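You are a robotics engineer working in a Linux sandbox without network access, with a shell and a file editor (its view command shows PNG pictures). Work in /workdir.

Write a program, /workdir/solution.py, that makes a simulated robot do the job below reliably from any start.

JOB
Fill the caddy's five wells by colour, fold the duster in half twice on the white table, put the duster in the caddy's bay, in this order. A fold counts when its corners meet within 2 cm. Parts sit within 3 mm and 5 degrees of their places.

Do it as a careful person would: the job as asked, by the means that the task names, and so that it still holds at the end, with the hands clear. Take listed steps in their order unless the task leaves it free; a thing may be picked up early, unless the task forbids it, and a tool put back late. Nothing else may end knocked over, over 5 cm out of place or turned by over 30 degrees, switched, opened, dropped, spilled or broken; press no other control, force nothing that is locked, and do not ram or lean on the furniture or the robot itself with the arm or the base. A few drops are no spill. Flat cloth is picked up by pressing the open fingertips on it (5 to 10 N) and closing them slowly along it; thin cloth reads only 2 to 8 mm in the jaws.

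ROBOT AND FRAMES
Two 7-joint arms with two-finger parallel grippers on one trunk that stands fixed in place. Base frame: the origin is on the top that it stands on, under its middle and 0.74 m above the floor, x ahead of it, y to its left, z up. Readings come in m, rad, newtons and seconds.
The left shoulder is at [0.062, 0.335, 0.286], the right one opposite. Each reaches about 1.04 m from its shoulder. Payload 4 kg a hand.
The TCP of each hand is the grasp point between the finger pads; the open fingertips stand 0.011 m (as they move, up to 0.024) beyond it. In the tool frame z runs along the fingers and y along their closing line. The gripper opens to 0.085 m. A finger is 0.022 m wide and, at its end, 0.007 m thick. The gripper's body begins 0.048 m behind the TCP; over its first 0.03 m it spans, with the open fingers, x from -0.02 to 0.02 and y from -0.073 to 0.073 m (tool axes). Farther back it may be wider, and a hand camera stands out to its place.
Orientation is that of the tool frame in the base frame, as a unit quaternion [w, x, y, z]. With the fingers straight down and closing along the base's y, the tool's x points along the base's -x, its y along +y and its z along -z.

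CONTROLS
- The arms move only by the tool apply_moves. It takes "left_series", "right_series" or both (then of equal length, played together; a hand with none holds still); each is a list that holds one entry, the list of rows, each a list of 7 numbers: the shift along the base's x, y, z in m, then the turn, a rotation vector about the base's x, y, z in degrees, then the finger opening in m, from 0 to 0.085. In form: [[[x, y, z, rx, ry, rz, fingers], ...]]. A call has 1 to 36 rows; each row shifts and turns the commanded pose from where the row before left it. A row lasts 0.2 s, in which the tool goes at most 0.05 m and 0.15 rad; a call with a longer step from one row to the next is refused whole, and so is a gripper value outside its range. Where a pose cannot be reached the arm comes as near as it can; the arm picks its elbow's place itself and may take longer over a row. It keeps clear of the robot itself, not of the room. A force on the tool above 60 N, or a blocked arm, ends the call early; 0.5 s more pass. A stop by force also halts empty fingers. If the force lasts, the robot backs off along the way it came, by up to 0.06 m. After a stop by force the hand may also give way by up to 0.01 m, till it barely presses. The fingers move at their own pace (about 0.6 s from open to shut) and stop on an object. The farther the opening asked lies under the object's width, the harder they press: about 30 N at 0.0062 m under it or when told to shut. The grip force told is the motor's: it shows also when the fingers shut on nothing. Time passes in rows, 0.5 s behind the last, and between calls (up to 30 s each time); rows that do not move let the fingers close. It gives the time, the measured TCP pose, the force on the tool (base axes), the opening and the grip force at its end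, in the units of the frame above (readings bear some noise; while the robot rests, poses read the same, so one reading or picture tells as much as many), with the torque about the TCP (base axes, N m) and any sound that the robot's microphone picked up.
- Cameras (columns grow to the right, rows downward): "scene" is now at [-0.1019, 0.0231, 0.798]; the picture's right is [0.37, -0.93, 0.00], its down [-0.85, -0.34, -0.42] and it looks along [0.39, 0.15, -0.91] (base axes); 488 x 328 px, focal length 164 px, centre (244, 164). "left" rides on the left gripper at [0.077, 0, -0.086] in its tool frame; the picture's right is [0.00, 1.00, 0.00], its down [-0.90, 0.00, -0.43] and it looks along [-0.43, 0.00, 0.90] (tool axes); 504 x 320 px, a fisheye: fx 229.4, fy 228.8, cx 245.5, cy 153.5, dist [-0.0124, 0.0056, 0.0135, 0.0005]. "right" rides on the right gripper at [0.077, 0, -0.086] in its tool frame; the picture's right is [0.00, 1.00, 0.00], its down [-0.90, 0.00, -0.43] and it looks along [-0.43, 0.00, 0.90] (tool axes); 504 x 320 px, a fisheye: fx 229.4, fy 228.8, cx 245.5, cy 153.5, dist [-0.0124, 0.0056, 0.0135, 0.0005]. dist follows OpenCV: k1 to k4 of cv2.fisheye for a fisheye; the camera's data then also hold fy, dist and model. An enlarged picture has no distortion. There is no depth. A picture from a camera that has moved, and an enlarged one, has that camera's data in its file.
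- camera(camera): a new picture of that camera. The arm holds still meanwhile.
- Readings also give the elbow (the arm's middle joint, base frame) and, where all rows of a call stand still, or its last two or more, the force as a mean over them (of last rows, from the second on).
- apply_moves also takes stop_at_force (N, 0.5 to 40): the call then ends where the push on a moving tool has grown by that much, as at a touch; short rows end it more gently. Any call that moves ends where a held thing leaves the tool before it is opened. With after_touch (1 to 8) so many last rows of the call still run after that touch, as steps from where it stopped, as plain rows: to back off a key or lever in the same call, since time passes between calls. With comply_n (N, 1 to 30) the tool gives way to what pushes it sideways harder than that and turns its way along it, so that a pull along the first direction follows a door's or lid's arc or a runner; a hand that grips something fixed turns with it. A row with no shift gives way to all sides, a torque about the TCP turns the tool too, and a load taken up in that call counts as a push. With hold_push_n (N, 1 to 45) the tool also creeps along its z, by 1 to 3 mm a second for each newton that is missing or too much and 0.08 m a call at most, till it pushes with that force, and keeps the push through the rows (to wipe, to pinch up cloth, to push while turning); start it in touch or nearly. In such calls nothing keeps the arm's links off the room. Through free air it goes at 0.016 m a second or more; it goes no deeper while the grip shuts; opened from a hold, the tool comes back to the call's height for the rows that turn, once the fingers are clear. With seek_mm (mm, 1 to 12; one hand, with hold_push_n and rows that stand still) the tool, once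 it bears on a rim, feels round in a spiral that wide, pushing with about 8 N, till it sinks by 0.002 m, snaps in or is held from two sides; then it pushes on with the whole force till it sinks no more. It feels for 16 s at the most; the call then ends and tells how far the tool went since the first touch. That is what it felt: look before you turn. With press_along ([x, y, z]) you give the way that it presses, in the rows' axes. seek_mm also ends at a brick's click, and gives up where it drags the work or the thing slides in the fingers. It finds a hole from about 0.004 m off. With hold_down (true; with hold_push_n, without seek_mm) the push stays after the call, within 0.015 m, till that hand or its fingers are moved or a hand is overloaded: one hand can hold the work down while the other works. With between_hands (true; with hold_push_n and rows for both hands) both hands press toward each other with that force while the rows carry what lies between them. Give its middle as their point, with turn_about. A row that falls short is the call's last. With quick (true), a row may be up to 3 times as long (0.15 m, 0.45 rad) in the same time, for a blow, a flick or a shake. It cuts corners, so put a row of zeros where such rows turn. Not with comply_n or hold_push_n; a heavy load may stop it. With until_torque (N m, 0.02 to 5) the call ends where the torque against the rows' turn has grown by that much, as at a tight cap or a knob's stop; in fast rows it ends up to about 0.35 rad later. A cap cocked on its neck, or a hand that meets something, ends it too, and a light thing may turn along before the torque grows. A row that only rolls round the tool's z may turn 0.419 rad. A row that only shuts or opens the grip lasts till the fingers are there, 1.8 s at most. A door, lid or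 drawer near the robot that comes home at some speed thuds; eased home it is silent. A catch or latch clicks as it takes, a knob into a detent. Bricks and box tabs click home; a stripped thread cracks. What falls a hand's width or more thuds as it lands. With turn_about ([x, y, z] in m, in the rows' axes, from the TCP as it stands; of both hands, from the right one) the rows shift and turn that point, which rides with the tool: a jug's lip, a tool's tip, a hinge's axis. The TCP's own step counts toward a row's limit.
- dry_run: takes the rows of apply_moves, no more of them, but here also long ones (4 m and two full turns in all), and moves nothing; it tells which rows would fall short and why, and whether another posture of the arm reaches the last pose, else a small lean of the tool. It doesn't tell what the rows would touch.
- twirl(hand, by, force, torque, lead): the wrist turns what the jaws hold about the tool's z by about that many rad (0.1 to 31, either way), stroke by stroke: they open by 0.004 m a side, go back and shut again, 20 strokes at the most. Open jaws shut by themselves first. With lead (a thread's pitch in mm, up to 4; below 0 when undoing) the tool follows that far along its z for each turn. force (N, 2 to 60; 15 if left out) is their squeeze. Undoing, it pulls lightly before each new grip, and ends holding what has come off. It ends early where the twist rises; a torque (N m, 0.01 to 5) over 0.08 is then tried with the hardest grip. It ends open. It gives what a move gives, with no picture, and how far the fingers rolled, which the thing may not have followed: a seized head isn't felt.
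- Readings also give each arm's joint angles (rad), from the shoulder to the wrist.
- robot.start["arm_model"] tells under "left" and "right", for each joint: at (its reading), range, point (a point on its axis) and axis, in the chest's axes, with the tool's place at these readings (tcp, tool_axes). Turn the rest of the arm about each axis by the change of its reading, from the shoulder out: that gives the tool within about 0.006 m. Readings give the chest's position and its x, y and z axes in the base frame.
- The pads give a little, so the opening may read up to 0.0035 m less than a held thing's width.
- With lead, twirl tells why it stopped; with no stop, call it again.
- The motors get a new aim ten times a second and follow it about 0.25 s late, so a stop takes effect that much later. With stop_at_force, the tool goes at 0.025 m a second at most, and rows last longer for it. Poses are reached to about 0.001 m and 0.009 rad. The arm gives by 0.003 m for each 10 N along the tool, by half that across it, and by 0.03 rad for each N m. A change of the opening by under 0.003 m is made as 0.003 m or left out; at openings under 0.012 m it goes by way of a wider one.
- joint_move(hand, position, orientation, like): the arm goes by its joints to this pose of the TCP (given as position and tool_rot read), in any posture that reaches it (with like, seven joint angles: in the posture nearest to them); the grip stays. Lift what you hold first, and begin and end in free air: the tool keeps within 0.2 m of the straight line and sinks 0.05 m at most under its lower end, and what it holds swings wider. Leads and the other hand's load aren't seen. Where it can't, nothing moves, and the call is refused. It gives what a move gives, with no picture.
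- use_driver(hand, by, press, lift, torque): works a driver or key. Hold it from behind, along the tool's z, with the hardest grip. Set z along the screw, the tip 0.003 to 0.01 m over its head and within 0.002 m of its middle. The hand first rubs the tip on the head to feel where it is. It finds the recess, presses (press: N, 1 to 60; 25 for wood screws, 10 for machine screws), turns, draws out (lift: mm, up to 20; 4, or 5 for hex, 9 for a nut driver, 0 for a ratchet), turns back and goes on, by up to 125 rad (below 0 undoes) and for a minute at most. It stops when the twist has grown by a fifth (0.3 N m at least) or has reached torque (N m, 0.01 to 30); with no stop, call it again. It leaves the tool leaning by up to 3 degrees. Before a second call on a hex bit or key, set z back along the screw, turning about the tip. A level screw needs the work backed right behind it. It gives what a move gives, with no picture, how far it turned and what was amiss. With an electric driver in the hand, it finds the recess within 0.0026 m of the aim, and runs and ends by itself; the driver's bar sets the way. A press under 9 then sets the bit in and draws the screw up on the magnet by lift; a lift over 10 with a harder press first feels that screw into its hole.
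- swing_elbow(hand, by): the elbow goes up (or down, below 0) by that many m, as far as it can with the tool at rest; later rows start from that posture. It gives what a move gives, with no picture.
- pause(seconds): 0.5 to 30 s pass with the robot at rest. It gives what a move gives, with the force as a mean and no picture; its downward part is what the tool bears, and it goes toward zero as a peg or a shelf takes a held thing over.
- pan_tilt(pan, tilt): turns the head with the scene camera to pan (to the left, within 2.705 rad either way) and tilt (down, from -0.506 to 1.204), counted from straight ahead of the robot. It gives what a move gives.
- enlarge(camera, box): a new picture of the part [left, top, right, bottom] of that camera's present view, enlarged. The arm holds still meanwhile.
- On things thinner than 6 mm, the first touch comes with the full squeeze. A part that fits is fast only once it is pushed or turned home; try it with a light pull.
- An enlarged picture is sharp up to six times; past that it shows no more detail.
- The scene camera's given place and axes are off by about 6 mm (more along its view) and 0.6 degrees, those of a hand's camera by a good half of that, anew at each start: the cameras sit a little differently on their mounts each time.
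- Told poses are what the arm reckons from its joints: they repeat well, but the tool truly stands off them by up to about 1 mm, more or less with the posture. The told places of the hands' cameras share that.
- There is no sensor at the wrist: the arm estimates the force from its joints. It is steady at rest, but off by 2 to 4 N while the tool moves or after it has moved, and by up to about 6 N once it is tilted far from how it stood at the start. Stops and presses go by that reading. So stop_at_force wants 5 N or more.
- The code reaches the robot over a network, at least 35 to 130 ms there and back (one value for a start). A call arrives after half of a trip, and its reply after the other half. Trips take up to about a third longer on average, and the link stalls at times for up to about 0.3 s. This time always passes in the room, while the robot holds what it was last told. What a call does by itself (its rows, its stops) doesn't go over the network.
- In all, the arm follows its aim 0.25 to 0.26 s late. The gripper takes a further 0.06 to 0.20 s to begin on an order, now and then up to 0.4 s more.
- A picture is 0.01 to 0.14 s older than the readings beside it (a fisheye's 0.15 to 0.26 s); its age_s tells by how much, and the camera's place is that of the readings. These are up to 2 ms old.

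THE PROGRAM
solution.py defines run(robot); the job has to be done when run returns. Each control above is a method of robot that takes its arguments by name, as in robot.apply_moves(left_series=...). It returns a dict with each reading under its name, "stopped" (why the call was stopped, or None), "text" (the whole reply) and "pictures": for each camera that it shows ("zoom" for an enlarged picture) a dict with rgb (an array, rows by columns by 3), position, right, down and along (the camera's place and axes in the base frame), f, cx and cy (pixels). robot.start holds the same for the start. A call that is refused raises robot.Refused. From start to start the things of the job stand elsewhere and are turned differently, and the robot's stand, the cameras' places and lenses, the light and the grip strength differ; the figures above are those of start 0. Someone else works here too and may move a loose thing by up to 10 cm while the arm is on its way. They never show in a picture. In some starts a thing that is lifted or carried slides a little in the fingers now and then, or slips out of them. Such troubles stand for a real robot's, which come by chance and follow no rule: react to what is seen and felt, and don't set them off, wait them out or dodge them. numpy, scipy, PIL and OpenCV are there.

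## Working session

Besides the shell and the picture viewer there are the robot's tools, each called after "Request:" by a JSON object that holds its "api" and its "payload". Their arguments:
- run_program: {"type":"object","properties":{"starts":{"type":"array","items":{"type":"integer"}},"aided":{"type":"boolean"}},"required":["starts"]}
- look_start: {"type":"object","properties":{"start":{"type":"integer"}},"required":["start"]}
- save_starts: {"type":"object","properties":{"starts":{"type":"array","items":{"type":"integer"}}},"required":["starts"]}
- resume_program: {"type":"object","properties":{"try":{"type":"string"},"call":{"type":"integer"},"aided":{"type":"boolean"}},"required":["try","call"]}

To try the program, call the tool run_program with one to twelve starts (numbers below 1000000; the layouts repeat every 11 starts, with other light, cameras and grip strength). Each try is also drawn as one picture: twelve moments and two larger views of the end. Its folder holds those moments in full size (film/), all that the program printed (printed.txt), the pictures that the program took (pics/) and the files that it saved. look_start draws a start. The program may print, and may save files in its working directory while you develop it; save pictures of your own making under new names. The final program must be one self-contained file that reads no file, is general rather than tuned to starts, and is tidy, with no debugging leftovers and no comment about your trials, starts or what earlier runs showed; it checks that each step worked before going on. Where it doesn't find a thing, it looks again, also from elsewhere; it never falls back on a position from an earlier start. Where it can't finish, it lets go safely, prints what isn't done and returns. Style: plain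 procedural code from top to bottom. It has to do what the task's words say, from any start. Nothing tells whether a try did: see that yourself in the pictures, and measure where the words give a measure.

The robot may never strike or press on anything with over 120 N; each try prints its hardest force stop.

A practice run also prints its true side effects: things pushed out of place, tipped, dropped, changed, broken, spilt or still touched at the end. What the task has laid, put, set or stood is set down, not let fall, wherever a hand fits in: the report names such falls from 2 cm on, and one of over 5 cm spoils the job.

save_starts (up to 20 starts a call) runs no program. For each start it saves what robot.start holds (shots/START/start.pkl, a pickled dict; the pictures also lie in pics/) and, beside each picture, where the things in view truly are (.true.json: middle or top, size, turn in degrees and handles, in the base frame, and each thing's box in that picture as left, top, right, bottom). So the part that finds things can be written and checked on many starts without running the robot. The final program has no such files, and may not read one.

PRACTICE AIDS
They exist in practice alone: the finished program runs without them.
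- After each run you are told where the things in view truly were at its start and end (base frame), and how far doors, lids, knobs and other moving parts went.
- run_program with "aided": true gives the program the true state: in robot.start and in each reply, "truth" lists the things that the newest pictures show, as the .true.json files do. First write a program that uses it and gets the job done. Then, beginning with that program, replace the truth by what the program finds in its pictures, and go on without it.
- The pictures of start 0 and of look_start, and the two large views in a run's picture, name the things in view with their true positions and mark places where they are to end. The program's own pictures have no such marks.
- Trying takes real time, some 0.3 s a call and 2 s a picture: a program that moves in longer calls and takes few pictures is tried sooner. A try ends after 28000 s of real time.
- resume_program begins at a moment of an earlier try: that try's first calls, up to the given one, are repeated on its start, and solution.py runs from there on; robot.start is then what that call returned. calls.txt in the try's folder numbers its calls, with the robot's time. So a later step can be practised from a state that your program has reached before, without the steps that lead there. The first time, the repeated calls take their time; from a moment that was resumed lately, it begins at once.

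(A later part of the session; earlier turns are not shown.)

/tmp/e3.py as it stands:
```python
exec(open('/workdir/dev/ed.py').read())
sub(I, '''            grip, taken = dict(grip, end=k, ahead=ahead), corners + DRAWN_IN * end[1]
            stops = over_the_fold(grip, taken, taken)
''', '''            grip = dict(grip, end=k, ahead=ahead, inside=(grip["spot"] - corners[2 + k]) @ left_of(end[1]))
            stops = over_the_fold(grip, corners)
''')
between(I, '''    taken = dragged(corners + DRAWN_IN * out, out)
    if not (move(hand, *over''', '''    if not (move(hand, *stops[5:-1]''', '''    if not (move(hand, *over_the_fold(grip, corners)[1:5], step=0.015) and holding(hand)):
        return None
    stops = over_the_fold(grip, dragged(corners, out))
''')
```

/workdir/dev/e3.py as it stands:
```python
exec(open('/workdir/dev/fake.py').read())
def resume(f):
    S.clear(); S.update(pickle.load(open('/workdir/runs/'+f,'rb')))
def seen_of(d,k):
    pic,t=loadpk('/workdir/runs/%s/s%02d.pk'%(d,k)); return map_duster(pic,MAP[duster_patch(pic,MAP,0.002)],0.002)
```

```bash
cd /workdir; cat src/c_see.py src/d_table.py; cat dev/seq2.py
```

```text
# ---------------------------------------------------------------- cameras and colours

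HUES = {"purple": 262, "yellow": 49, "green": 130, "red": 0, "blue": 220, "orange": 25}
HUE_SPREAD = {"purple": 22, "yellow": 12, "green": 35, "red": 12, "blue": 18, "orange": 14}


def camera_pose(pic):
    """Place and axes (rows: right, down, along) of a picture's camera, with its mount's correction."""
    axes = np.array([pic["right"], pic["down"], pic["along"]], float)
    fix = S["mount"][pic["camera"]]
    return pic["position"] + fix[:3] @ axes, Rotation.from_rotvec(fix[3:]).as_matrix() @ axes


def bend(pic, theta):
    k = pic["dist"]
    t2 = theta * theta
    return theta * (1 + t2 * (k[0] + t2 * (k[1] + t2 * (k[2] + t2 * k[3]))))


def project(pic, points):
    """Pixels (column, row) of points given in the base frame."""
    place, axes = pic["pose"]
    c = (np.asarray(points, float) - place) @ axes.T
    if pic.get("model") == "fisheye":
        r = np.hypot(c[..., 0], c[..., 1]) + 1e-12
        scale = bend(pic, np.minimum(np.arctan2(r, c[..., 2]), 1.5)) / r
    else:
        scale = 1 / np.maximum(c[..., 2], 1e-6)
    return c[..., :2] * scale[..., None] * [pic["f"], pic.get("fy", pic["f"])] + pic["middle"]


def rays(pic, pixels):
    """Unit directions in the base frame of the lines of sight through pixels."""
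    m = (np.asarray(pixels, float) - pic["middle"]) / [pic["f"], pic.get("fy", pic["f"])]
    r = np.linalg.norm(m, axis=-1) + 1e-12
    theta = np.arctan(r)
    if pic.get("model") == "fisheye":
        theta = r.copy()
        for _ in range(6):
            theta = theta * r / bend(pic, theta)
    d = np.concatenate([m * (np.sin(theta) / r)[..., None], np.cos(theta)[..., None]], axis=-1)
    return d @ pic["pose"][1]


def on_level(pic, pixels, z):
    """Where the lines of sight through pixels meet the level z."""
    d, place = rays(pic, pixels), pic["pose"][0]
    return place + d * ((z - place[2]) / np.minimum(d[..., 2], -1e-3))[..., None]


def sample(image, pixels, outside=0.0):
    return ndimage.map_coordinates(image, [pixels[..., 1], pixels[..., 0]], order=1, cval=outside)


def prepare(pic, camera):
    """Adds to a picture its corrected pose and its white-balanced hue, saturation and value."""
    pic = dict(pic, camera=camera, middle=np.array([pic["cx"], pic["cy"]]) - 0.5)
    pic["pose"] = camera_pose(pic)
    rgb = cv2.GaussianBlur(pic["rgb"].astype(np.float32), (0, 0), 0.6) + 1
    top = rgb.max(2)
    pale = 1 - rgb.min(2) / top < 0.25
    if camera not in S["white"] and pale.sum() > 500:
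        white = np.median(rgb[pale & (top >= np.percentile(top[pale], 60))], axis=0)
        S["white"][camera] = white / white.mean()
    pic["balanced"] = (rgb / S["white"].get(camera, 1.0) / 255).astype(np.float32)
    pic["hsv"] = cv2.cvtColor(pic["balanced"], cv2.COLOR_RGB2HSV)
    return pic


def colour_map(pic, colour):
    """How much each pixel is of the colour, from 0 to 1."""
    if colour not in pic:
        h, s, v = np.moveaxis(pic["hsv"], 2, 0)
        near = np.clip(2.5 * (1.2 - np.abs(wrap(h - HUES[colour])) / HUE_SPREAD[colour]), 0, 1)
        pale = {"orange": 0.42, "yellow": 0.3, "green": 0.1}.get(colour, 0.17)
        dark = 0.14 if colour == "yellow" else 0.06
        pic[colour] = near * np.clip((s - pale) / 0.17, 0, 1) * np.clip((v - dark) / 0.06, 0, 1)
    return pic[colour]


def look(camera, points=None):
    """A new picture; with points, an enlarged one of the part of the view that holds them."""
    if points is None:
        return prepare(S["robot"].camera(camera=camera)["pictures"][camera], camera)
    lens = S["lens"][camera]
    place, axes = camera_pose(lens)
    if camera != "scene":
        turn = measured_axes(camera) @ lens["tool"].T
        place, axes = S["now"][camera + "_position"] + turn @ (place - lens["tcp"]), axes @ turn.T
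    pixels = project(dict(lens, pose=(place, axes)), np.reshape(points, (-1, 3)))
    size = np.array(lens["rgb"].shape[1::-1])
    low, high = np.clip(pixels.min(0), 0, size - 40), np.clip(pixels.max(0), 40, size)
    middle, half = (low + high) / 2, np.maximum(high - low, 40) / 2
    box = np.concatenate([np.maximum(middle - half, 0), np.minimum(middle + half, size)])
    reply = S["robot"].enlarge(camera=camera, box=[int(round(edge)) for edge in box])
    return prepare(reply["pictures"]["zoom"], camera)


def around(xy, reach, low=0.0, high=0.0):
    """Points on the rims of an upright cylinder."""
    ring = np.asarray(xy)[:2] + reach * toward(np.arange(0, 360, 15)).T
    return np.array([at(p, z) for z in (low, high) for p in ring])


def from_above(pic, image, places, z=0.0, outside=0.0):
    """What image shows at places (an array of x, y) on the level z."""
    points = np.concatenate([places, np.full(places.shape[:-1] + (1,), z)], axis=-1)
    return sample(image, project(pic, points), outside)


def square(middle, reach, cell):
    steps = np.arange(-reach, reach + cell / 2, cell)
    return np.dstack(np.meshgrid(middle[0] + steps, middle[1] + steps, indexing="ij"))


def climb(score, start, steps):
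    """The parameters near start at which score is highest."""
    start, steps = np.asarray(start, float), np.asarray(steps, float)
    simplex = np.vstack([np.zeros(len(start)), np.eye(len(start))])
    best = optimize.minimize(lambda u: -score(start + u * steps), simplex[0], method="Nelder-Mead",
                             options={"initial_simplex": simplex, "xatol": 0.02, "fatol": 1e-3})
    return start + best.x * steps, -best.fun


def calibrate(camera, sightings):
    """Corrects a camera's mount from sightings (picture, pixel, key, z, place or None)."""
    keys = sorted({key for _, _, key, _, place in sightings if place is None})
    first = [next(on_level(p, pixel, z)[:2] for p, pixel, k, z, _ in sightings if k == key) for key in keys]
    prior = np.array([0.006] * 3 + [0.01] * 3) * (1.0 if camera == "scene" else 0.6)

    def misses(u):
        S["mount"][camera] = u[:6]
        out = [u[:6] / prior]
        for pic, pixel, key, z, place in sightings:
            pic["pose"] = camera_pose(pic)
            place = u[6:].reshape(-1, 2)[keys.index(key)] if place is None else place
            out.append((on_level(pic, pixel, z)[:2] - place) / 0.0007)
        return np.concatenate(out)

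    start = np.concatenate([S["mount"][camera]] + first)
    best = optimize.least_squares(misses, start, loss="soft_l1" if keys else "cauchy", f_scale=3.0, x_scale=0.001).x
    misses(best)
    return dict(zip(keys, best[6:].reshape(-1, 2)))


def view(hand, target, away, slant, turns):
    """Brings the hand's camera to look at target, slant off the vertical, from the first turn that fits."""
    outward = heading(np.asarray(target[:2]) - S["shoulder"][hand][:2])
    for turn in turns:
        pose = make_pose((0, 0), 0, outward + turn, slant - 18.0)
        eye = target + away * at(toward(pose[3]) * np.sin(np.radians(slant)), np.cos(np.radians(slant)))
        pose[:3] = eye - axes_of(pose) @ [0.077, 0, -0.086]
        pose = wound(hand, pose)
        if fits(hand, pose, obstacles(), gap=0.02):
            park(other(hand))
            if travel(hand, pose):
                rest()
                return True
    return False


# ---------------------------------------------------------------- the table and what stands on it

LEAFLET = (0.42, 0.134, 0.265)  # the length of its sloping face, how far back the top edge is, and how high


def obstacles(but=None, duster=True):
    """What the tools have to keep clear of, as rows (x, y, radius, height)."""
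    rows = [S["tall"], S["heap"]] if duster else [S["tall"]]
    if S["wells"]:
        rows.append(bay_walls())
    for part in PARTS:
        colour = part["colour"]
        if colour in S["wells"]:
            top = WELL_FLOOR + part["height"] if colour in S["filled"] else WELL_TOP
            rows.append([[*S["wells"][colour], part["radius"] + 0.005, top]])
        if colour in S["loose"] and colour != but:
            foot, axis = S["loose"][colour]
            top = part["height"] if axis[2] > 0.7 else 2 * part["radius"]
            rows.append([[*(foot + axis * part["height"] * t)[:2], part["radius"], top] for t in (0, 0.5, 1)])
    return np.vstack(rows)


def robot_feet():
    """Where the post and the arms stand on the table, as rows (x, y, radius)."""
    return np.array([[0.01, 0, 0.055]] + [[*shoulder[:2], 0.07] for shoulder in S["shoulder"].values()])


def note_heap(pic):
    """Notes where the duster lies, as a thing to keep clear of."""
    cells = MAP[::2, ::2]
    seen = from_above(pic, colour_map(pic, "orange"), cells, 0.025) > 0.5
    places = cells[seen & (cells[..., 0] > -0.1) & (cells[..., 0] < 0.55) & (np.abs(cells[..., 1]) < 0.45)]
    S["heap"] = np.column_stack([places, np.full(len(places), 0.012), np.full(len(places), 0.075)])


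def on_leaflet(stands, spots):
    """Points of the leaflet's face for its stands (x, y, heading); spots are (across, up), 0 to 1 on the face."""
    stands = np.atleast_2d(stands)
    front = toward(stands[:, 2]).T[:, None]
    across, up = spots[:, :1] - 0.5, spots[:, 1:]
    flat = stands[:, None, :2] + front * LEAFLET[1] * (0.5 - up) + front[..., ::-1] * [-1, 1] * LEAFLET[0] * across
    return np.concatenate([flat, np.broadcast_to(LEAFLET[2] * up, flat.shape[:2] + (1,))], axis=2)


def find_leaflet(pic, value):
    """Where the leaflet stands (x, y, the heading of its face), by its print and then by its outline."""
    paper = ndimage.grey_closing(value, 9)
    plain = ndimage.minimum_filter(pic["hsv"][..., 1], 9) < 0.13
    printed = (paper - value > 0.1 * paper) & (paper > 0.78) & plain & (ndimage.maximum_filter(colour_map(pic, "orange"), 7) < 0.3)
    dense = np.clip(ndimage.uniform_filter(printed.astype(float), 11) / 0.15, 0, 1)
    inside = np.array(list(itertools.product(np.linspace(0.06, 0.94, 7), np.linspace(0.1, 0.9, 4))))
    rim = np.array([spot for t in np.linspace(0.04, 0.96, 16) for spot in ((t, 0), (t, 1), (0, t), (1, t))])
    outward = ((rim == 1) * 1.0 - (rim == 0)) / [LEAFLET[0], LEAFLET[2]]

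    def shown(image, stands, spots):
        return sample(image, project(pic, on_leaflet(stands, spots)))

    def edges(stand):
        steps = [shown(value, stand, rim + outward * d) for d in (-0.004, 0.004)]
        return np.sqrt(np.minimum(np.abs(steps[0] - steps[1]), 0.25)).mean()

    stands = np.array([(x, y, turn + 180 * (x > 0.2)) for x in np.arange(-0.25, 0.56, 0.02)
                       for y in np.arange(-0.7, 0.71, 0.03) for turn in range(-56, 57, 8)])
    scores = shown(dense, stands, inside).mean(1) - shown(dense, stands, (rim + 0.04 * outward)[::5]).mean(1)
    rough = stands[np.argmax(scores)]
    near = rough + list(itertools.product(np.arange(-0.03, 0.031, 0.006), np.arange(-0.04, 0.041, 0.008), range(-8, 9, 2)))
    stand, clear = climb(edges, max(near, key=edges), [0.003, 0.004, 1])
    trace("leaflet", rough, scores.max(), stand, clear)
    return stand if scores.max() > 0.35 else None


def open_edge(pic, inland, nearest, farthest, band):
    """Where, in the middle of the band, the table ends when coming from the heading inland, between those distances."""
    steps, way = np.arange(nearest, farthest, 0.001), toward(inland)
    places = -steps[:, None, None] * way + np.linspace(*band, 25)[:, None] * np.abs(left_of(way))
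    value = np.log(from_above(pic, pic["hsv"][..., 2] * (1 - pic["hsv"][..., 1]), places, outside=np.nan) + 0.05)
    fall = np.clip(np.nan_to_num(value[:-12] - value[12:]), -0.5, 0.5).mean(1)
    return places[np.argmax(ndimage.gaussian_filter1d(fall, 3)) + 6].mean(0)


def survey_table(pic):
    """Finds the table's far edge, a wall behind it if there is one, and the standing leaflet."""
    pic["pose"] = camera_pose(pic)
    note_heap(pic)
    places = np.dstack(np.meshgrid(np.arange(0.1, 0.85, 0.0025), np.arange(-0.25, 0.25, 0.0025), indexing="ij"))
    x = places[..., 0]
    saturation, value = (from_above(pic, pic["hsv"][..., k], places) for k in (1, 2))
    white = np.median(value[(x < 0.35) & (saturation < 0.15)])
    duster = (from_above(pic, colour_map(pic, "orange"), places) > 0.3) & (x < 0.4)
    top = ((saturation < 0.15) & (value > 0.7 * white) | duster).mean(1)
    S["edge"] = x[np.argmax((top < 0.4) & (x[:, 0] > 0.3)), 0] - 0.005

    board = ndimage.grey_closing(value, 9)
    wall = (board - value > 0.13 * board)[(x > S["edge"] + 0.1) & (value > 0)].mean() > 0.03
    rows = [[S["edge"] + 0.015, y, 0.015, 1.0] for y in np.arange(-0.9, 0.9, 0.02)] if wall else []
    S["wall"], S["leaflet"] = wall, find_leaflet(pic, pic["hsv"][..., 2] / white)
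    if S["leaflet"] is not None:
        spots = np.array(list(itertools.product(np.linspace(0, 1, 22), np.linspace(-0.04, 1, 14))))
        spots = np.vstack([spots, [(t, up) for t in np.linspace(0, 1, 22) for up in (1.2, 1.4)]])
        rows += [[x, y, 0.006, min(z + 0.02, 0.275)] for x, y, z in on_leaflet(S["leaflet"], spots)[0]]
    S["tall"] = np.reshape(rows, (-1, 4))
    trace("table", S["edge"], wall)


def find_open_edges(pic, sightings):
    """Notes the table's open edges, as a place and the heading inland: the far one, if no wall stands there, and the far hand's.

    That hand's camera measures its edge too, which adds to the sightings by which the head's camera is corrected.
    """
    hand, inland, band = other(S["near"]), 90 if S["near"] == "left" else -90, (0.27, S["edge"] - 0.02)
    pic["pose"] = camera_pose(pic)
    side = open_edge(pic, inland, 0.36, 0.6, band)
    if view(hand, at(side + 0.02 * toward(inland), 0), 0.38, 10, (0, 30, -30, 60, -60)):
        exact = open_edge(look(hand), inland, abs(side[1]) - 0.03, abs(side[1]) + 0.03, band)
        trace("side", side, exact)
        calibrate("scene", sightings + [(pic, project(pic, at(side, 0)), "edge", 0.0, exact)] * 4)
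        side = exact
        trace("mount", S["mount"]["scene"], open_edge(pic, inland, 0.36, 0.6, band))
    park(hand)
    survey_table(pic)
    S["edges"] = [(np.array([S["edge"] - 0.22, side[1]]), inland)]
    if not S["wall"]:
        S["edges"].insert(0, (open_edge(pic, 180, S["edge"] - 0.04, S["edge"] + 0.04, (-0.3, 0.3)), 180))
    trace("edges", S["edges"])


def beyond_edges(points):
    return np.max([(spot - points[..., :2]) @ toward(inland) for spot, inland in S["edges"]], axis=0)


def drop_risk(poses, load):
    """What a slip on this way would cost: falls from high up, near an edge or onto other things."""
    xy = poses[:, :2]
    things = obstacles()
    things = np.vstack([things[things[:, 3] < 0.5, :3], robot_feet() + [0, 0, 0.06]])
    beside = (np.linalg.norm(xy[:, None] - things[:, :2], axis=2) - things[:, 2]).min(1)
    brink = 0 if S["wall"] else np.clip((xy[:, 0] - S["edge"] + 0.14) / 0.1, 0, 2) ** 2
    fall = poses[:, 2] - load
    return np.sum(fall * 25 + np.clip(1 - beside / 0.06, 0, 1) * 3 + brink * (2 + fall * 60))


import sys,re,glob
for d in sorted(glob.glob('runs/%s_start*'%sys.argv[1])):
    if len(sys.argv)>2 and d.split('start')[1] not in sys.argv[2:]: continue
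    print('==',d)
    cur=None
    for l in open(d+'/log.txt'):
        m=re.match(r'\[(\d+) (\d+)s\] (\S+) ?(.*)',l)
        if not m: continue
        n,t,tag,rest=m.groups()
        if tag=='TRUE' and ' seen ' in l: k=rest.split()[0]; z=[c[2] for c in eval(rest[rest.index('[['):rest.index(']]')+2])]
        if tag=='round':
            if cur: print(cur)
            p=rest.split(' ',2)
            cur='%4s s%-2s f%s %.2f %-5s z%-16s'%(t,k,p[0],float(p[1]),''.join(w[0] for w in eval(p[2])),','.join(map(str,z)))
        elif cur is None: continue
        elif tag=='sites':
            s=eval(rest[:rest.index(')]')+2]); cur+=' '+'+'.join(('c' if x[3] else '')+str(x[2]) for x in s)+(' O' if 'OVER' in rest else '')+' '+rest[rest.index(')]')+3:].split()[0][:5]
        elif tag in('iron','uncurl','stretch'): cur+=' '+tag+str(rest.count('array'))
        elif tag=='lack': cur+=' lack%.0f'%(1000*float(rest.split()[0]))
        elif tag=='pinched': cur+=' p'+'/'.join('%.1f'%(1000*x[2]) for x in eval(rest[:rest.index(']')+1]))
        elif tag=='STOP': cur+=' STOP'+rest.split()[4]
        elif tag=='fold': cur+=' FOLD'+rest[0]
        elif tag=='unmoved' and int(rest.split()[0])>=60: cur+=' MOVED'
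        elif tag=='hard': cur+=' hardpark'
        elif tag=='gap': cur+=' gap'+rest.split()[0]
    print(cur)
```

```bash
cd /workdir; python3 dev/seq2.py 084 | cut -c1-170
```

```text
== runs/084_start55
 339 s1  f0 0.20       z1,1,1,1          ce None p3.3
 382 s2  f0 0.37       z6,5,10,1         r+cr 0.15 p2.9/5.5
 462 s3  f0 0.71       z3,2,1,1          cC+cC 0.228 p2.0/2.4
 531 s4  f0 0.93 hhff  z1,1,6,4          cC+cC O 0.228 p2.9/1.1 p2.4
 588 s5  f0 0.99 frff  z4,1,2,19         lack24 iron1 iron1
 623 s6  f0 1.00 ffff  z5,1,2,19         lack16 stretch2
 649 s7  f0 1.02 ffff  z5,1,4,19         lack11 stretch2
 679 s8  f0 1.03 ffff  z5,1,4,19         lack9 stretch2
 707 s9  f0 1.03 ffff  z4,1,4,20         lack2 FOLD1 p4.8/6.8
 758 s10 f1 0.49       z8,1,1,21        
 785 s11 f1 0.49       z8,1,-11,20      
 788 s12 f0 0.49       z8,1,-11,20       cr+r 0.15 p2.9/5.9
 856 s13 f0 0.35       z1,6,1,3          ce None p2.9
 898 s14 f0 0.29       z1,5,1,7          c45+0 0.118 p4.4/0.0 p7.3
 976 s15 f0 0.37       z1,1,1,1          cNone None p2.0
1025 s16 f0 0.52       z2,2,1,13         r+cr 0.15 p7.3/2.4
1087 s17 f0 0.51       z7,1,1,3          ce None p2.4
1131 s18 f0 0.38       z6,1,1,1          ce None p3.3
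1176 s19 f0 0.49       z3,7,1,12         cr+r 0.15 p2.4/2.0
1241 s20 f0 0.67       z5,4,1,22         0+c0 O 0.176 p2.9/3.5
1296 s21 f0 0.93 frfr  z5,1,11,19        lack35 iron2 STOP3 iron2
1341 s22 f0 1.00 frfr  z4,1,12,21        lack6 iron2 iron2
1384 s23 f0 0.97 fffr  z5,1,11,22        lack27 uncurl1 p2.0
1417 s24 f0 0.98 ffff  z4,1,11,16        lack23 stretch2
1447 s25 f0 1.00 ffff  z5,1,11,16        lack5 FOLD1 p2.4/2.4
1488 s26 f1 0.51       z1,3,18,1        
1514 s27 f1 0.51       z-13,-3,18,1      FOLD2
1545 s31 f2 0.27       z10,10,10,1       gap0.0117
1569 s35 f2 0.27       z10,10,10,1      
1593 s36 f2 0.27       z11,9,8,-18       FOLD3 gap0.029 iron1 gap0.0262 cNone None p2.9
1723 s49 f0 0.40       z1,9,1,1          cr+r O 0.15 p2.4/2.9
== runs/084_start56
 237 s1  f0 0.23       z1,1,41,1         ce None p3.2
 280 s2  f0 0.40       z30,1,2,1         ce None p4.3
 324 s3  f0 0.38       z12,1,1,1         r+cr 0.15 p4.1/4.9
 392 s4  f0 0.33       z10,1,2,7         cNone None p0.0 p0.0 p1.2
 437 s5  f0 0.34       z11,1,1,1         ce None p6.4
 489 s6  f0 0.45       z6,1,1,9          r+cr O 0.15 p2.9/3.5
 540 s7  f0 0.54       z7,1,1,1          c45+20 O 0.142 p3.5/3.2
 595 s8  f0 0.50       z9,1,1,6          c45+c0 0.134 p0.3/2.3 p2.3
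 666 s9  f0 0.33       z2,1,8,1          ce None p3.2
 710 s10 f0 0.54       z10,1,14,4        ce None p3.2
 756 s11 f0 0.19       z137,346,124,38   ce None MOVED
 771 s12 f0 0.17       z13,1,29,17       ce None MOVED
 783 s13 f0 0.16       z13,1,29,17       None None MOVED
 800 s14 f0 0.16       z13,1,29,17       None None MOVED
 812 s15 f0 0.16       z13,1,29,17       None None MOVED
 830 s16 f0 0.16       z13,1,29,17      
 833 s17 f0 0.16       z13,1,29,17       ce None MOVED
 846 s18 f0 0.18       z13,1,30,17       ce None MOVED
 858 s19 f0 0.19       z13,1,30,17       None None MOVED
 875 s20 f0 0.19       z13,1,30,17      
 878 s21 f0 0.19       z13,1,30,17       ce None MOVED
 890 s22 f0 0.19       z13,1,30,17       None None MOVED
 907 s23 f0 0.19       z13,1,30,17      
 911 s24 f0 0.19       z13,1,30,17       ce None MOVED
 923 s25 f0 0.19       z13,1,30,17       None None MOVED
 939 s26 f0 0.19       z13,1,30,17      
 942 s27 f0 0.19       z13,1,30,17       ce None MOVED
 955 s28 f0 0.20       z13,1,30,17       None None MOVED
 965 s29 f0 0.20       z13,1,30,17       None None MOVED
 981 s30 f0 0.20       z13,1,30,17      
 985 s31 f0 0.20       z13,1,30,17       ce None MOVED
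 997 s32 f0 0.20       z13,1,30,17       None None MOVED
1007 s33 f0 0.20       z13,1,30,17       None None p2.9
1054 s34 f0 0.24       z1,3,1,3          ce None p4.1
1097 s35 f0 0.35       z8,1,6,28         ce None p3.2
1140 s36 f0 0.42       z1,1,1,29         cr+r 0.15 p4.1/2.9
1207 s37 f0 0.52       z1,1,1,7          ce None p3.5
1259 s38 f0 0.59       z1,1,3,25         c45+0 O 0.224 p2.9/3.5
1319 s39 f0 0.58       z1,2,2,10         c45+c45 O 0.232 p2.3/3.5
1384 s40 f0 0.98 rfrh  z1,1,1,10         cC+cC O 0.228 p3.2/2.3
1439 s41 f0 0.93 rfrr  z6,1,1,3          lack71 iron2 iron2
1482 s42 f0 0.91 rfff  z6,1,1,3          lack26 iron1 iron1
1521 s43 f0 0.91 ffff  z6,1,1,3          lack47 stretch2
1549 s44 f0 0.96 rfff  z6,1,1,4          lack22 cC+cC O 0.228 p2.3/2.9
1610 s45 f0 0.97 fffh  z5,1,1,8          cC+cC 0.228 p2.3/2.9
== runs/084_start57
 261 s1  f0 0.21       z1,1,1,1          ce None p3.7
 312 s2  f0 0.40       z1,1,1,1          ce None p3.1
 361 s3  f0 0.49       z2,1,1,1          cr+r O 0.12 p3.1/2.0 STOP1
 425 s4  f0 0.27       z1,1,1,1          cNone None p2.7
 472 s5  f0 0.48       z4,1,1,1          cC+cC 0.228 p3.7/0.0 p0.0 p6.8
 547 s6  f0 0.81       z4,6,9,1          c45+0 O 0.184 p2.7/2.7
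 603 s7  f0 0.97 frff  z1,1,1,1          lack31 iron1 STOP3 iron1
 640 s8  f0 1.01 frff  z1,1,3,1          lack9 iron1 iron1
 686 s9  f0 1.01 frff  z1,1,1,1          lack4 uncurl1 p1.7
 725 s10 f0 1.02 frff  z1,1,1,1          lack4 cC+cC 0.228 p3.1/1.4
 788 s11 f0 0.51       z20,7,2,14        r+cr 0.15 p2.7/3.1
 848 s12 f0 0.68       z4,20,4,13        r+cr O 0.15 p2.4/3.1
 912 s13 f0 0.36       z8,11,1,12        cNone None p2.4
 956 s14 f0 0.41       z15,1,9,1         r+cr O 0.15 p7.1/3.7
1022 s15 f0 0.40       z12,1,1,16        r+cr 0.12 p3.1/3.7
1083 s16 f0 0.48       z1,1,1,7          cr+r 0.15 p3.7/7.5
1158 s17 f0 0.60       z18,1,2,7         cC+cC 0.228 p0.3/3.1 p4.1 hardpark
1239 s18 f0 0.90 frf   z16,7,13,9        cC+cC O 0.228 p2.7/2.7
1294 s19 f0 1.00 ffff  z12,3,12,10       lack15 stretch2
1327 s20 f0 1.00 ffff  z14,3,9,11        lack10 stretch2
1361 s21 f0 1.00 ffff  z15,3,9,12        lack8 stretch2
1393 s22 f0 0.99 ffff  z15,3,9,12        lack8 stretch2
1424 s23 f0 0.99 ffff  z15,3,9,13        lack9 stretch2
1456 s24 f0 0.99 ffff  z15,3,9,13        lack10 stretch2
1488 s25 f0 0.99 ffff  z15,3,9,13        lack10 stretch2
1520 s26 f0 0.99 ffff  z15,2,9,13        lack10 stretch2
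1552 s27 f0 0.99 ffff  z15,2,9,13        lack9 cC+cC O 0.228 p2.7/2.7 hardpark
1616 s28 f0 1.00 ffff  z13,3,9,12        lack7 stretch2
== runs/084_start58
 250 s1  f0 0.22       z1,1,66,1         ce None p4.1
 300 s2  f0 0.47       z1,13,12,1        cr+r 0.15 p4.1/4.1
 364 s3  f0 0.65       z1,-11,1,2        0+c45 O 0.202 p2.4/2.4 hardpark
 436 s4  f0 0.84       z1,1,3,21         c45+c45 O 0.210 p1.7/2.9
 491 s5  f0 0.48       z1,3,12,1         cr+r 0.15 p2.4/4.1
 555 s6  f0 0.61       z1,17,2,1         c45+0 O 0.136 p2.4/2.4
 620 s7  f0 0.71       z1,8,1,1          cNone None p2.4
 665 s8  f0 0.52       z1,1,6,1          r+cr 0.15 p3.1/2.4
 728 s9  f0 0.66       z7,1,1,1          0+c45 O 0.218 p2.4/1.9
 776 s10 f0 0.93 fffr  z4,18,1,15        lack27 iron1 iron1
 814 s11 f0 0.97 ffrf  z4,11,1,15        lack34 iron1 iron1
 849 s12 f0 0.95 ffff  z5,11,1,15        lack32 stretch2
 876 s13 f0 0.95 frrf  z5,11,1,15        lack28 cC+cC O 0.228 p1.2/2.4 p6.0
 941 s14 f0 0.92 fffr  z4,11,1,8         lack56 iron1 STOP3 iron1
 984 s15 f0 0.93 ffff  z5,12,1,8         lack44 stretch2
1019 s16 f0 0.99 ffff  z6,11,1,13        lack16 stretch2
1049 s17 f0 1.01 ffff  z7,11,1,13        lack14 stretch2
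1077 s18 f0 1.02 ffff  z6,12,1,13        lack8 stretch2
1104 s19 f0 1.02 ffff  z6,12,1,12        lack4 FOLD1 p2.4/1.9
1147 s20 f1 0.52       z14,15,4,1       
1172 s21 f1 0.51       z12,15,4,-14      FOLD2
1204 s25 f2 0.27       z6,11,1,25        gapinf
1229 s29 f0 0.27       z6,11,1,25        ce None p1.9
1272 s30 f0 0.33       z1,4,8,32         cNone None p2.4
1322 s31 f0 0.45       z1,1,13,18        c45+0 O 0.156 p1.9/2.4 STOP25
1378 s32 f0 0.42       z1,1,1,5          r+cr 0.15 p1.9/3.1
1444 s33 f0 0.43       z1,10,1,1         c45+0 0.174 p2.4/2.9
1520 s34 f0 0.84       z2,11,8,1         cC+cC 0.228 p2.4/2.4
1588 s35 f0 1.01 ffff  z1,9,3,1          lack15 stretch2
1619 s36 f0 1.02 fffr  z1,9,3,1          lack1 iron1 iron1
== runs/084_start59
 244 s1  f0 0.27       z1,1,1,1          cNone None p2.3 STOP3
 293 s2  f0 0.44       z7,1,2,1          r+cr 0.15 p4.9/1.7
 362 s3  f0 0.68       z1,1,7,1          0+c45 0.142 p3.5/5.2
 423 s4  f0 0.83       z1,1,1,1          c45+0 O 0.184 p2.0/2.3
 479 s5  f0 0.83       z1,1,1,9          cC+cC O 0.228 p2.3/2.3
 535 s6  f0 1.00 ffff  z3,1,2,1          lack15 stretch2
 566 s7  f0 1.02 frff  z3,1,3,1          lack10 iron1 STOP3 iron1
 602 s8  f0 1.02 ffff  z2,1,4,1          lack14 stretch2
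 632 s9  f0 1.03 ffff  z1,1,4,1          lack1 FOLD1 p2.3/4.9
 680 s10 f1 0.52       z1,1,5,3         
 706 s11 f1 0.51       z-7,1,5,-6        FOLD2
 738 s15 f2 0.27       z11,1,2,10        gap0.0161 iron1 gap0.0115
 785 s22 f2 0.27       z10,1,2,9        
 805 s23 f2 0.27       z7,-12,-2,6       FOLD3 gap0.0163 iron1 gap0.0122
== runs/084_start60
 237 s1  f0 0.24       z1,1,9,1          ce None p7.9
 285 s2  f0 0.34       z1,2,1,3          cr+r O 0.15 p7.2/3.2 STOP3
 342 s3  f0 0.47       z1,5,2,2          0+c45 0.130 p2.9/2.4
 413 s4  f0 0.72       z1,1,1,2          cC+cC 0.228 p2.9/1.9
 482 s5  f0 0.95 frhf  z3,1,1,1          c45+c45 O 0.180 p2.9/2.4
 538 s6  f0 0.93 rhfh  z1,1,1,1          0+c45 0.190 p3.2/1.9
 602 s7  f0 0.85       z1,2,1,1          cC+cC 0.228 p0.0/2.9 p2.4
 678 s8  f0 0.99 hffh  z1,2,1,1          cC+cC 0.228 p2.9/1.9
 750 s9  f0 1.00 rfff  z2,1,1,1          lack6 iron1 STOP3 iron1 STOP3
 789 s10 f0 0.98 hfff  z2,1,1,1          cC+cC O 0.228 p2.9/2.4
 847 s11 f0 0.94 ffff  z5,1,1,1          lack34 stretch2 STOP3
 876 s12 f0 0.94 rfff  z1,1,1,1          lack35 iron1 STOP3 iron1
 914 s13 f0 0.93 rfff  z3,1,1,1          lack35 uncurl1 p0.0
 945 s14 f0 0.93 fffr  z2,1,1,1          lack37 cC+cC O 0.228 p5.6/2.9
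1006 s15 f0 0.95 ffff  z1,1,1,1          lack33 stretch2
1038 s16 f0 1.00 ffff  z1,1,1,1          lack19 stretch2
1068 s17 f0 1.01 ffff  z1,1,1,1          lack11 stretch2
1096 s18 f0 1.00 ffff  z1,1,1,1          lack10 stretch2
1122 s19 f0 1.01 ffff  z1,1,1,1          lack3 FOLD1 p2.4/2.4
1166 s20 f1 0.52       z2,1,1,3         
1191 s21 f1 0.52       z-4,-9,1,2        FOLD2
1222 s25 f2 0.27       z12,11,1,3        gap0.0137
1246 s29 f2 0.27       z12,11,1,3       
1265 s30 f2 0.27       z11,10,-6,-5      FOLD3 gap0.0179 iron1 gap0.0153
== runs/084_start61
None
== runs/084_start62
 244 s1  f0 0.22       z1,1,25,1         ce None p5.2
 288 s2  f0 0.39       z1,8,1,1          0+c20 O 0.182 p3.2/3.5
 340 s3  f0 0.53       z3,9,3,1          0+c20 O 0.138 p2.9/3.2
 394 s4  f0 0.47       z2,1,2,3          0+c45 0.136 p2.9/1.7
 457 s5  f0 0.76       z11,4,4,1         c45+c45 O 0.142 p2.3/1.2 p3.2
 524 s6  f0 0.78       z6,4,1,3          cC+cC O 0.228 p2.3/2.9
 577 s7  f0 0.95 fffr  z13,2,1,1         lack49 iron1 iron1
 613 s8  f0 0.99 ffff  z13,2,1,1         lack19 stretch2
 643 s9  f0 1.00 ffff  z13,4,1,1         lack14 stretch2
 670 s10 f0 1.01 ffff  z12,5,1,1         lack8 stretch2
 702 s11 f0 1.02 ffff  z10,5,1,1         lack5 FOLD1 p4.9/2.3
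 749 s12 f1 0.51       z1,1,1,5         
 775 s13 f1 0.51       z1,-4,-3,5        FOLD2
 807 s17 f2 0.27       z1,8,8,4          gap0.0134
 832 s21 f2 0.27       z1,8,8,4         
 851 s22 f2 0.26       z-14,4,0,-9       FOLD3 gap0.0147 iron1 gap0.0877 ce None p11.6
 988 s35 f0 0.30       z1,6,6,1          cNone None p2.9
1039 s36 f0 0.28       z5,11,14,1        ce None p4.1
1084 s37 f0 0.38       z22,5,1,3         cC+cC 0.228 p3.5/6.1
1146 s38 f0 0.34       z1,2,1,1          ce None p3.5
1192 s39 f0 0.41       z1,8,1,10         r+cr 0.15 p6.7/3.2
1260 s40 f0 0.33       z1,1,14,1         ce None p4.3
1309 s41 f0 0.29       z1,8,16,1         cNone None p2.3
1356 s42 f0 0.40       z1,7,1,28         ce None p2.3
1402 s43 f0 0.36       z1,2,1,2          ce None p4.1
1449 s44 f0 0.40       z1,27,1,3         ce None p4.1
1496 s45 f0 0.32       z3,40,1,3         r+cr 0.15 p5.2/3.2
1566 s46 f0 0.38       z5,9,11,3         cC+cC O 0.228 p3.2/3.5
1621 s47 f0 0.68       z1,16,1,7         45+45 0.156 p0.0/2.3 p2.9
== runs/084_start63
 289 s1  f0 0.22       z1,1,16,1         ce None p4.6
 333 s2  f0 0.49       z1,7,18,1         r+cr O 0.12 p3.4/2.3
 400 s3  f0 0.35       z1,2,1,3          ce None p4.2
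 448 s4  f0 0.43       z1,6,7,2          r+cr 0.15 p3.0/7.2
 506 s5  f0 0.38       z7,1,21,1         cNone None p2.3
 556 s6  f0 0.37       z1,1,6,2          ce None p0.0 p4.2
 610 s7  f0 0.32       z1,5,1,3          ce None p3.4
 658 s8  f0 0.30       z1,27,1,12        cr+r 0.12 p3.4/8.0
 722 s9  f0 0.42       z12,1,1,1         cr+r O 0.15 p2.7/3.0
 787 s10 f0 0.82       z7,1,1,0          c45+c45 O 0.222 p2.3/3.4 hardpark
 851 s11 f0 1.02 ffff  z3,1,10,1         lack8 stretch2
 886 s12 f0 1.02 ffff  z3,1,11,1         lack8 stretch2
 926 s13 f0 1.00 ffff  z3,1,11,1         lack22 stretch2
 956 s14 f0 1.02 fffr  z3,1,10,3         lack10 cC+cC O 0.228 p1.1/2.7 p1.9 hardpark
1031 s15 f0 1.00 ffff  z11,1,14,1        lack31 stretch2
1063 s16 f0 1.02 ffff  z12,1,14,1        lack9 stretch2
1094 s17 f0 1.02 ffff  z11,1,14,1        lack6 stretch2
1124 s18 f0 1.03 ffff  z11,1,14,1        lack8 stretch2
1154 s19 f0 1.03 ffff  z10,1,14,1        lack5 FOLD1 p2.3/2.3
1208 s20 f1 0.52       z10,6,5,2        
1230 s21 f1 0.52       z10,5,-6,-3       FOLD2
1263 s25 f2 0.27       z10,6,14,9        gap0.0221 iron1 gap0.0142
1313 s32 f2 0.26       z10,6,13,9       
1335 s33 f2 0.27       z8,0,14,8        
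1352 s34 f2 0.27       z7,-2,14,7        FOLD3 gap0.0375 cNone None p3.0
1499 s47 f0 0.45       z1,1,1,1          0+c45 0.188 p2.7/0.8 p6.1
1566 s48 f0 0.85       z1,1,1,6          c45+c45 0.152 p3.0/4.2 hardpark hardpark
1631 s49 f0 0.89 fff   z7,1,7,2          cC+cC O 0.228 p2.3/3.0
== runs/084_start64
 235 s1  f0 0.24       z1,1,18,1         ce None p3.6
 279 s2  f0 0.34       z1,1,1,1          cNone None p1.2 p2.4
 333 s3  f0 0.39       z1,4,20,1         cr+r O 0.15 p4.5/2.7
 385 s4  f0 0.54       z1,9,5,9          c45+0 0.126 p2.7/2.7
 449 s5  f0 0.71       z1,1,14,9         cC+cC 0.228 p2.4/2.7
 516 s6  f0 1.01 fffr  z1,1,2,9          lack10 iron1 iron1 STOP3
 566 s7  f0 1.01 fffr  z1,1,2,9          lack15 iron1 iron1
 605 s8  f0 1.01 ffff  z1,1,1,9          lack10 stretch2
 633 s9  f0 1.01 ffff  z1,1,1,9          lack4 FOLD1 p5.7/2.4
 681 s10 f1 0.52       z2,11,7,13       
 684 s11 f0 0.53       z2,11,7,13        cr+r O 0.15 p3.3/3.3
 745 s12 f0 0.42       z6,10,1,7         cNone None p2.4
 790 s13 f0 0.43       z1,1,9,1          r+cr 0.15 p1.5/3.9
 853 s14 f0 0.38       z3,10,11,28       cNone None p2.4
 898 s15 f0 0.35       z1,1,7,8          cr+r 0.15 p2.7/4.8
 963 s16 f0 0.33       z1,4,4,11         ce None p3.6
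1008 s17 f0 0.43       z1,8,7,7          ce None p3.9
1054 s18 f0 0.43       z1,7,7,1          45+0 O 0.152 p3.3/2.4
1102 s19 f0 0.41       z1,7,12,11        cNone None p2.7
1146 s20 f0 0.43       z1,1,3,10         r+cr O 0.15 p8.7/3.6
1197 s21 f0 0.56       z3,1,1,9          cC+cC 0.228 p3.3/2.7
1281 s22 f0 1.01 frff  z3,1,3,10         lack18 iron1 iron1
1317 s23 f0 0.98 ffff  z5,1,3,10         lack27 stretch2
1348 s24 f0 1.02 ffff  z4,1,4,10         lack12 stretch2
1374 s25 f0 1.03 ffff  z5,1,3,10         lack8 stretch2
1400 s26 f0 1.03 ffff  z5,1,3,10         lack7 stretch2
1429 s27 f0 1.03 ffff  z5,1,3,10         lack8 stretch2
1457 s28 f0 1.03 ffff  z5,1,3,10         lack8 stretch2
1486 s29 f0 1.03 ffff  z5,1,3,10         lack8 stretch2
1512 s30 f0 1.03 ffff  z5,1,3,10         lack8 FOLD1 p2.4/5.1
1558 s31 f1 0.53       z7,4,1,1         
1582 s32 f1 0.52       z-8,4,1,-14       FOLD2
1614 s36 f2 0.27       z10,2,1,19       
1617 s37 f0 0.27       z10,2,1,19        ce None p6.3
== runs/084_start65
 248 s1  f0 0.21       z1,1,1,1          cNone None p3.9
 302 s2  f0 0.25       z1,1,8,6          ce None p2.3
 350 s3  f0 0.62       z12,1,5,4         cr+r O 0.15 p3.2/2.3
 420 s4  f0 0.78       z1,1,1,5          c45+0 0.168
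 437 s5  f0 0.78       z1,1,1,5          c45+20 0.170 p2.3/3.7 hardpark hardpark
== runs/084_start68
 263 s1  f0 0.22       z1,1,1,1          ce None p11.2
 314 s2  f0 0.43       z7,1,19,1         ce None p2.7
 362 s3  f0 0.41       z1,7,1,2          ce None p3.2
 406 s4  f0 0.36       z1,1,1,2          ce None p7.5
 452 s5  f0 0.40       z1,1,1,1          cr+r O 0.12 p3.5/8.5 STOP29
 510 s6  f0 0.28       z10,1,1,26        ce None p3.2
 556 s7  f0 0.45       z2,9,1,1          ce None p2.7 STOP3
 605 s8  f0 0.62       z3,1,1,25         cr+r O 0.15 p3.2/3.2
 666 s9  f0 0.62       z1,1,1,1          c45+0 0.126 p1.5/2.7 STOP22
 726 s10 f0 0.33       z4,5,1,1          ce None p2.7
 770 s11 f0 0.55       z1,3,6,1          45+c45 0.120 p4.0/2.0 STOP22
 824 s12 f0 0.37       z1,1,14,1         cNone None p2.7
 872 s13 f0 0.35       z1,1,1,1          r+cr O 0.15 p3.5/4.0
 935 s14 f0 0.31       z1,5,1,9          cNone None p1.5
 963 s15 f0 0.24       z1,5,7,1          ce None p3.2
1006 s16 f0 0.40       z8,1,1,21         r+cr 0.15 p2.7/4.5 STOP3
1060 s17 f0 0.30       z16,13,1,16       ce None p3.2
1108 s18 f0 0.45       z5,3,2,18         c0+0 0.156 p2.7/3.5
1174 s19 f0 0.74       z1,2,2,10         c45+20 0.120 p2.5/3.5
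1237 s20 f0 0.66       z11,1,3,10        r+cr 0.15 p2.5/4.0
1309 s21 f0 0.68       z18,1,1,6         c45+0 0.124 p2.5/2.7 hardpark
1385 s22 f0 0.66       z8,1,1,16         cNone None p6.0
1430 s23 f0 0.71       z8,13,1,22        r+cr 0.15 p3.2/2.7
1491 s24 f0 0.65       z18,10,1,19       ce None p2.7
1538 s25 f0 0.25       z4,1,14,6         None None p4.7
1588 s26 f0 0.42       z1,1,12,13        r+cr 0.15 p8.0/3.2
1658 s27 f0 0.55       z1,11,1,1         cNone None p3.2
```

```bash
cd /workdir; grep -n "" runs/084_start56/log.txt | awk -F'[][ ]' '{print}' | grep -E "\[[0-9]+ (7[0-7][0-9])s\]" | cut -c1-230; echo; tail -32 runs/084_start65/log.txt | cut -c1-260; echo; grep -h "STOP" runs/08[2-4]_*/log.txt | cut -d']' -f2- | cut -c1-90 | sed 's/[0-9.]* N/N/' | sort | uniq -c | sort -rn | head -20; cat dev/f1.py
```

```text
185:[428 710s] TRUE 10 seen [[359, 9, 10], [341, 48, 1], [405, -141, 14], [339, -250, 4]] 0.51 dist [44, 128, 157, 200, 260, 298]
186:[428 710s] round 0 0.5403 []
187:[428 710s] plan 0.0069 0.1741 [0. 1.] [0.318 0.175] {'left': array([-19.1508,   0.    ,   0.    ])}
188:[428 710s] sites [([0.332, 0.026], -109, 'e', True, 0)] None 0 (0,) 
189:[431 716s] unmoved 0 11975
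190:[436 724s] pinched [('left', 0.0262, 0.0032)] 10
191:[438 729s] laid True [0.0017] 
192:[440 737s] laid True [0.0017] 
193:[447 751s] elbow left [0.1371 0.2956 0.6981] [0.186, 0.381, 0.6841]
194:[452 756s] TRUE 11 seen [[215, 535, 137], [192, 592, 346], [209, 582, 124], [278, 508, 38]] 0.16 dist [49, 120, 133, 218, 223, 331]
195:[452 756s] round 0 0.1872 []
196:[452 756s] plan 0.0344 32.5331 [0. 1.] [0.318 0.175] {'left': array([-51.2152,   0.    ,   0.    ])}
197:[452 756s] sites [([0.406, 0.785], -141, 'e', True, 0)] None 0 (0,) 
198:[455 762s] unmoved 3092 5260
199:[463 771s] TRUE 12 seen [[195, 583, 13], [158, 635, 1], [208, 596, 29], [301, 492, 17]] 0.23 dist [24, 65, 69, 140, 140, 203]
200:[463 771s] round 0 0.1663 []
201:[463 771s] plan 0.0854 -155.853 [0. 1.] [0.318 0.175] {'left': array([127.0613, -10.    ,   0.    ])}
202:[463 771s] sites [([0.27, 0.543], 37, 'e', True, 0)] None 0 (0,) 
203:[466 775s] unmoved 1233 4497

[245 359s] unmoved 0 14474
[251 368s] pinched [('right', 0.0255, 0.0032), ('left', 0.0255, 0.0023)] 10
[254 379s] laid True [0.0023, 0.0023] 
[256 388s] laid True [0.0023, 0.0023] 
[267 407s] elbow left [0.2074 0.2652 0.6746] [0.2399, 0.3199, 0.6661]
[274 420s] TRUE 4 seen [[304, 429, 1], [537, 346, 1], [410, 145, 1], [235, 195, 5]] 0.79 dist [182, 238, 244, 247, 303, 338]
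[274 420s] round 0 0.7795 []
[274 420s] no plan 2 10
[274 420s] no plan 9 45
[274 420s] plan 0.0746 -68.9862 [1. 0.] [0.493 0.   ] {'left': array([-66.0138,   0.    ,   0.    ]), 'right': array([ 68.9862, -20.    ,   0.    ])}
[274 420s] sites [([0.502, 0.332], 206, 45, True, -2), ([0.307, 0.407], -29, 0, False, 8)] 0.1683 0 (0,) 
[284 437s] TRUE 5 seen [[304, 429, 1], [537, 346, 1], [410, 145, 1], [235, 195, 5]] 0.79 dist [182, 238, 244, 247, 303, 338]
[284 437s] round 0 0.7796 []
[284 437s] no plan 10 50
[284 437s] plan 0.0751 -71.1341 [1. 0.] [0.493 0.   ] {'left': array([-63.8659,   0.    ,   0.    ]), 'right': array([ 71.1341, -20.    ,   0.    ])}
[284 437s] sites [([0.502, 0.332], 206, 45, True, 0), ([0.301, 0.401], -53, 20, False, 14)] 0.1708 20 (0,) 
[287 446s] unmoved 0 13940
[293 456s] pinched [('left', 0.0257, 0.0023), ('right', 0.0267, 0.0037)] 10
[295 464s] laid False [0.0023, 0.0032] [array([0., 0., 0., 0., 0., 0., 0.]), array([ 0.002, -0.003, -0.011, -0.358,  0.53 , -0.82 ,  0.   ])]
[297 466s] laid True [0.0023, 0.0032] 
[299 474s] laid True [0.0023, 0.0032] 
[310 492s] elbow left [0.3261 0.1181 0.5336] [0.3749, 0.1721, 0.5159]
[311 493s] hard to park left [   0.5242   -0.1047    0.1544 -135.0733   -9.6413   -1.0087    0.07  ]
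[313 498s] NOTE ['left hand out of reach, approached as far as the arm can: row 6 (row 6: the arm would meet the other arm; short by 0.036 m and 0.017 rad)']
[313 498s] hard to park right [  0.4453   0.0853   0.1759   0.     -30.       0.       0.03  ]
[314 499s] NOTE ['right hand out of reach, approached as far as the arm can: row 1 (row 1: the arm would meet the other arm; short by 0.034 m and 0.0 rad)']
[315 500s] NOTE ['right hand out of reach, approached as far as the arm can: row 1 (row 1: the arm would meet the other arm; short by 0.039 m and 0.07 rad)']
[315 500s] REFUSED joint_move it found no way there; nothing moved
[318 503s] NOTE ['left hand out of reach, approached as far as the arm can: row 1 (row 1: the arm would meet the other arm; short by 0.037 m and 0.017 rad)']
[319 503s] NOTE ['right hand out of reach, approached as far as the arm can: row 1 (row 1: the arm would meet the other arm; short by 0.037 m and 0.0 rad)']
[320 504s] NOTE ['right hand out of reach, approached as far as the arm can: row 1 (row 1: the arm would meet the other arm; short by 0.039 m and 0.07 rad)']
[320 504s] END wall 749.7431 cpu 16.6617

     10  STOP apply_moves stopped in row 3 (left hand): the held thing left the tool; the commande
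      5  STOP apply_moves stopped in row 3 (right hand): the held thing left the tool; the command
      4  STOP apply_moves stopped in row 3 (left hand): it sank and bears again, or is held from t
      3  STOP joint_move stopped (right hand): the arm was blocked; the commanded pose is now the 
      2  STOP joint_move stopped (right hand): the arm was blocked (forearm on something outside);
      2  STOP apply_moves stopped in row 7 (left hand): the held thing left the tool; the commande
      2  STOP apply_moves stopped in row 27 (left hand): the held thing left the tool; the command
      1  STOP joint_move stopped (right hand): the force on the tool passed its limit at N (the
      1  STOP apply_moves stopped in row 7 (right hand): the held thing left the tool; the command
      1  STOP apply_moves stopped in row 6 (left hand): the held thing left the tool; the commande
      1  STOP apply_moves stopped in row 5 (left hand): the held thing left the tool; the commande
      1  STOP apply_moves stopped in row 36 (left hand): the held thing left the tool; the command
      1  STOP apply_moves stopped in row 32 (left hand): the held thing left the tool; the command
      1  STOP apply_moves stopped in row 30 (left hand): the held thing left the tool; the command
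      1  STOP apply_moves stopped in row 29 (left hand): the held thing left the tool; the command
      1  STOP apply_moves stopped in row 25 (left hand): the held thing left the tool; the command
      1  STOP apply_moves stopped in row 22 (right hand): the held thing left the tool; the comman
      1  STOP apply_moves stopped in row 22 (left hand): the held thing left the tool; the command
      1  STOP apply_moves stopped in row 2 (right hand): the force on the tool passed its limit at
      1  STOP apply_moves stopped in row 2 (right hand): the arm was blocked; the commanded pose i
import sys,re,glob,numpy as np
for d in sorted(sum([glob.glob('runs/%s_start*'%a) for a in sys.argv[1:]],[])):
    try: L=open(d+'/log.txt').read().split('\n')
    except: continue
    st=0; lack=''
    for l in L:
        m=re.match(r'\[(\d+) (\d+)s\] (\S+) ?(.*)',l)
        if not m: continue
        n,t,tag,rest=m.groups()
        if tag=='TRUE' and ' seen ' in l:
            c=np.array(eval(rest[rest.index('[['):rest.index(']]')+2])); dist=eval(rest[rest.index('dist')+5:])
            if st==2: print(d[5:],'z',prev[:,2],'sides',pd,'lack',lack,'pinch',pin,'plan',plans,'-> z',c[:,2],dist[:2]); st=0
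            prev,pd=c,dist; plans=[]
        elif tag=='lack': lack=round(1000*float(rest.split()[0]))
        elif tag=='plan' and 'array' in rest: plans.append((round(float(rest.split()[0]),2),round(float(rest.split()[1]))))
        elif tag=='fold' and rest[0]=='1': st=1
        elif tag=='pinched' and st: pin=[round(1000*x[2],1) for x in eval(rest[:rest.index(']')+1])]; st=2
```

```bash
cd /workdir; cat dev/lib.py | head -60; cat dev/v2.py; ls runs | tail -70 | tr '\n' ' '
```

```text
import json,glob,pickle,os,sys
for f in sorted(glob.glob('/workdir/src/*.py')): exec(compile(open(f).read(),f,'exec'))
def reset():
    S['mount']={c:np.zeros(6) for c in ('left','right','scene')}; S['white']={}
reset()
def load(png,camera=None):
    j=json.load(open(png[:-4]+'.json')); j['rgb']=cv2.imread(png)[:,:,::-1].copy()
    camera=camera or ('scene' if j['position'][2]>0.75 else 'left')
    return prepare(j,camera)
def save(name,im):
    if im.dtype!=np.uint8: im=(np.clip(im,0,1)*255).astype(np.uint8)
    cv2.imwrite('/workdir/pics/'+name+'.png',im[:,:,::-1] if im.ndim==3 else im)
def grid(ims,cols):
    H=max(i.shape[0] for i in ims);W=max(i.shape[1] for i in ims)
    cols=min(cols,len(ims));rows=(len(ims)+cols-1)//cols
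    m=np.zeros((rows*H,cols*W,3),np.uint8)
    for k,i in enumerate(ims):
        if i.dtype!=np.uint8: i=(np.clip(i,0,1)*255).astype(np.uint8)
        if i.ndim==2: i=np.dstack([i]*3)
        r,c=divmod(k,cols);m[r*H:r*H+i.shape[0],c*W:c*W+i.shape[1]]=i
    return m
def trace(*a): pass
def loadpk(f):
    tag,pic,t,white=pickle.load(open(f,'rb'))
    S['white'][pic['camera']]=white; pose=pic['pose']
    p=prepare({k:v for k,v in pic.items() if k not in HUES},pic['camera']); p['pose']=pose; return p,t
exec(open('/workdir/dev/e3.py').read())
def trace(*a): pass
for spec in sys.argv[1:]:
    d,ks=spec.split(':'); resume(d+'/end.pkl')
    for k in ks.split(','):
        pic,t=loadpk('/workdir/runs/%s/s%02d.pk'%(d,int(k))); c=np.array(t['own_corners'])
        cloth=MAP[duster_patch(pic,MAP,0.005)]; tip=c[:,:2].mean(0); mid=cloth.mean(0); z=c[:,2].min(); res=[]
        for turn in (0,90,180,270):
            tp=mid+turned(tip-mid,turn); inward=unit(mid-tp)
            seen=map_duster(pic,around(tp+0.025*inward,0.02)[:,:2],z)
            res.append(round(layer_gap(seen,{'tip':tp,'inward':inward})*1000,1))
        print(d,k,res,'true %.0f'%(cdist(c,c).max()*1000))
067_start10 067_start11 067_start2 067_start3 067_start4 067_start5 067_start6 067_start7 067_start8 067_start9 068_start1 069_start1 070_start1 071_start1 072_start12 072_start13 072_start14 072_start15 072_start16 072_start17 072_start18 072_start19 072_start20 072_start22 072_start23 073_start1 074_start25 074_start26 074_start27 074_start28 074_start29 074_start31 074_start33 074_start34 074_start36 074_start37 074_start38 074_start39 075_start25 076_start26 077_start26 078_start26 079_start26 080_start26 081_start26 082_start26 083_start40 083_start41 083_start42 083_start43 083_start44 083_start45 083_start46 083_start47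 083_start48 083_start49 083_start50 083_start52 084_start55 084_start56 084_start57 084_start58 084_start59 084_start60 084_start61 084_start62 084_start63 084_start64 084_start65 084_start68 
```

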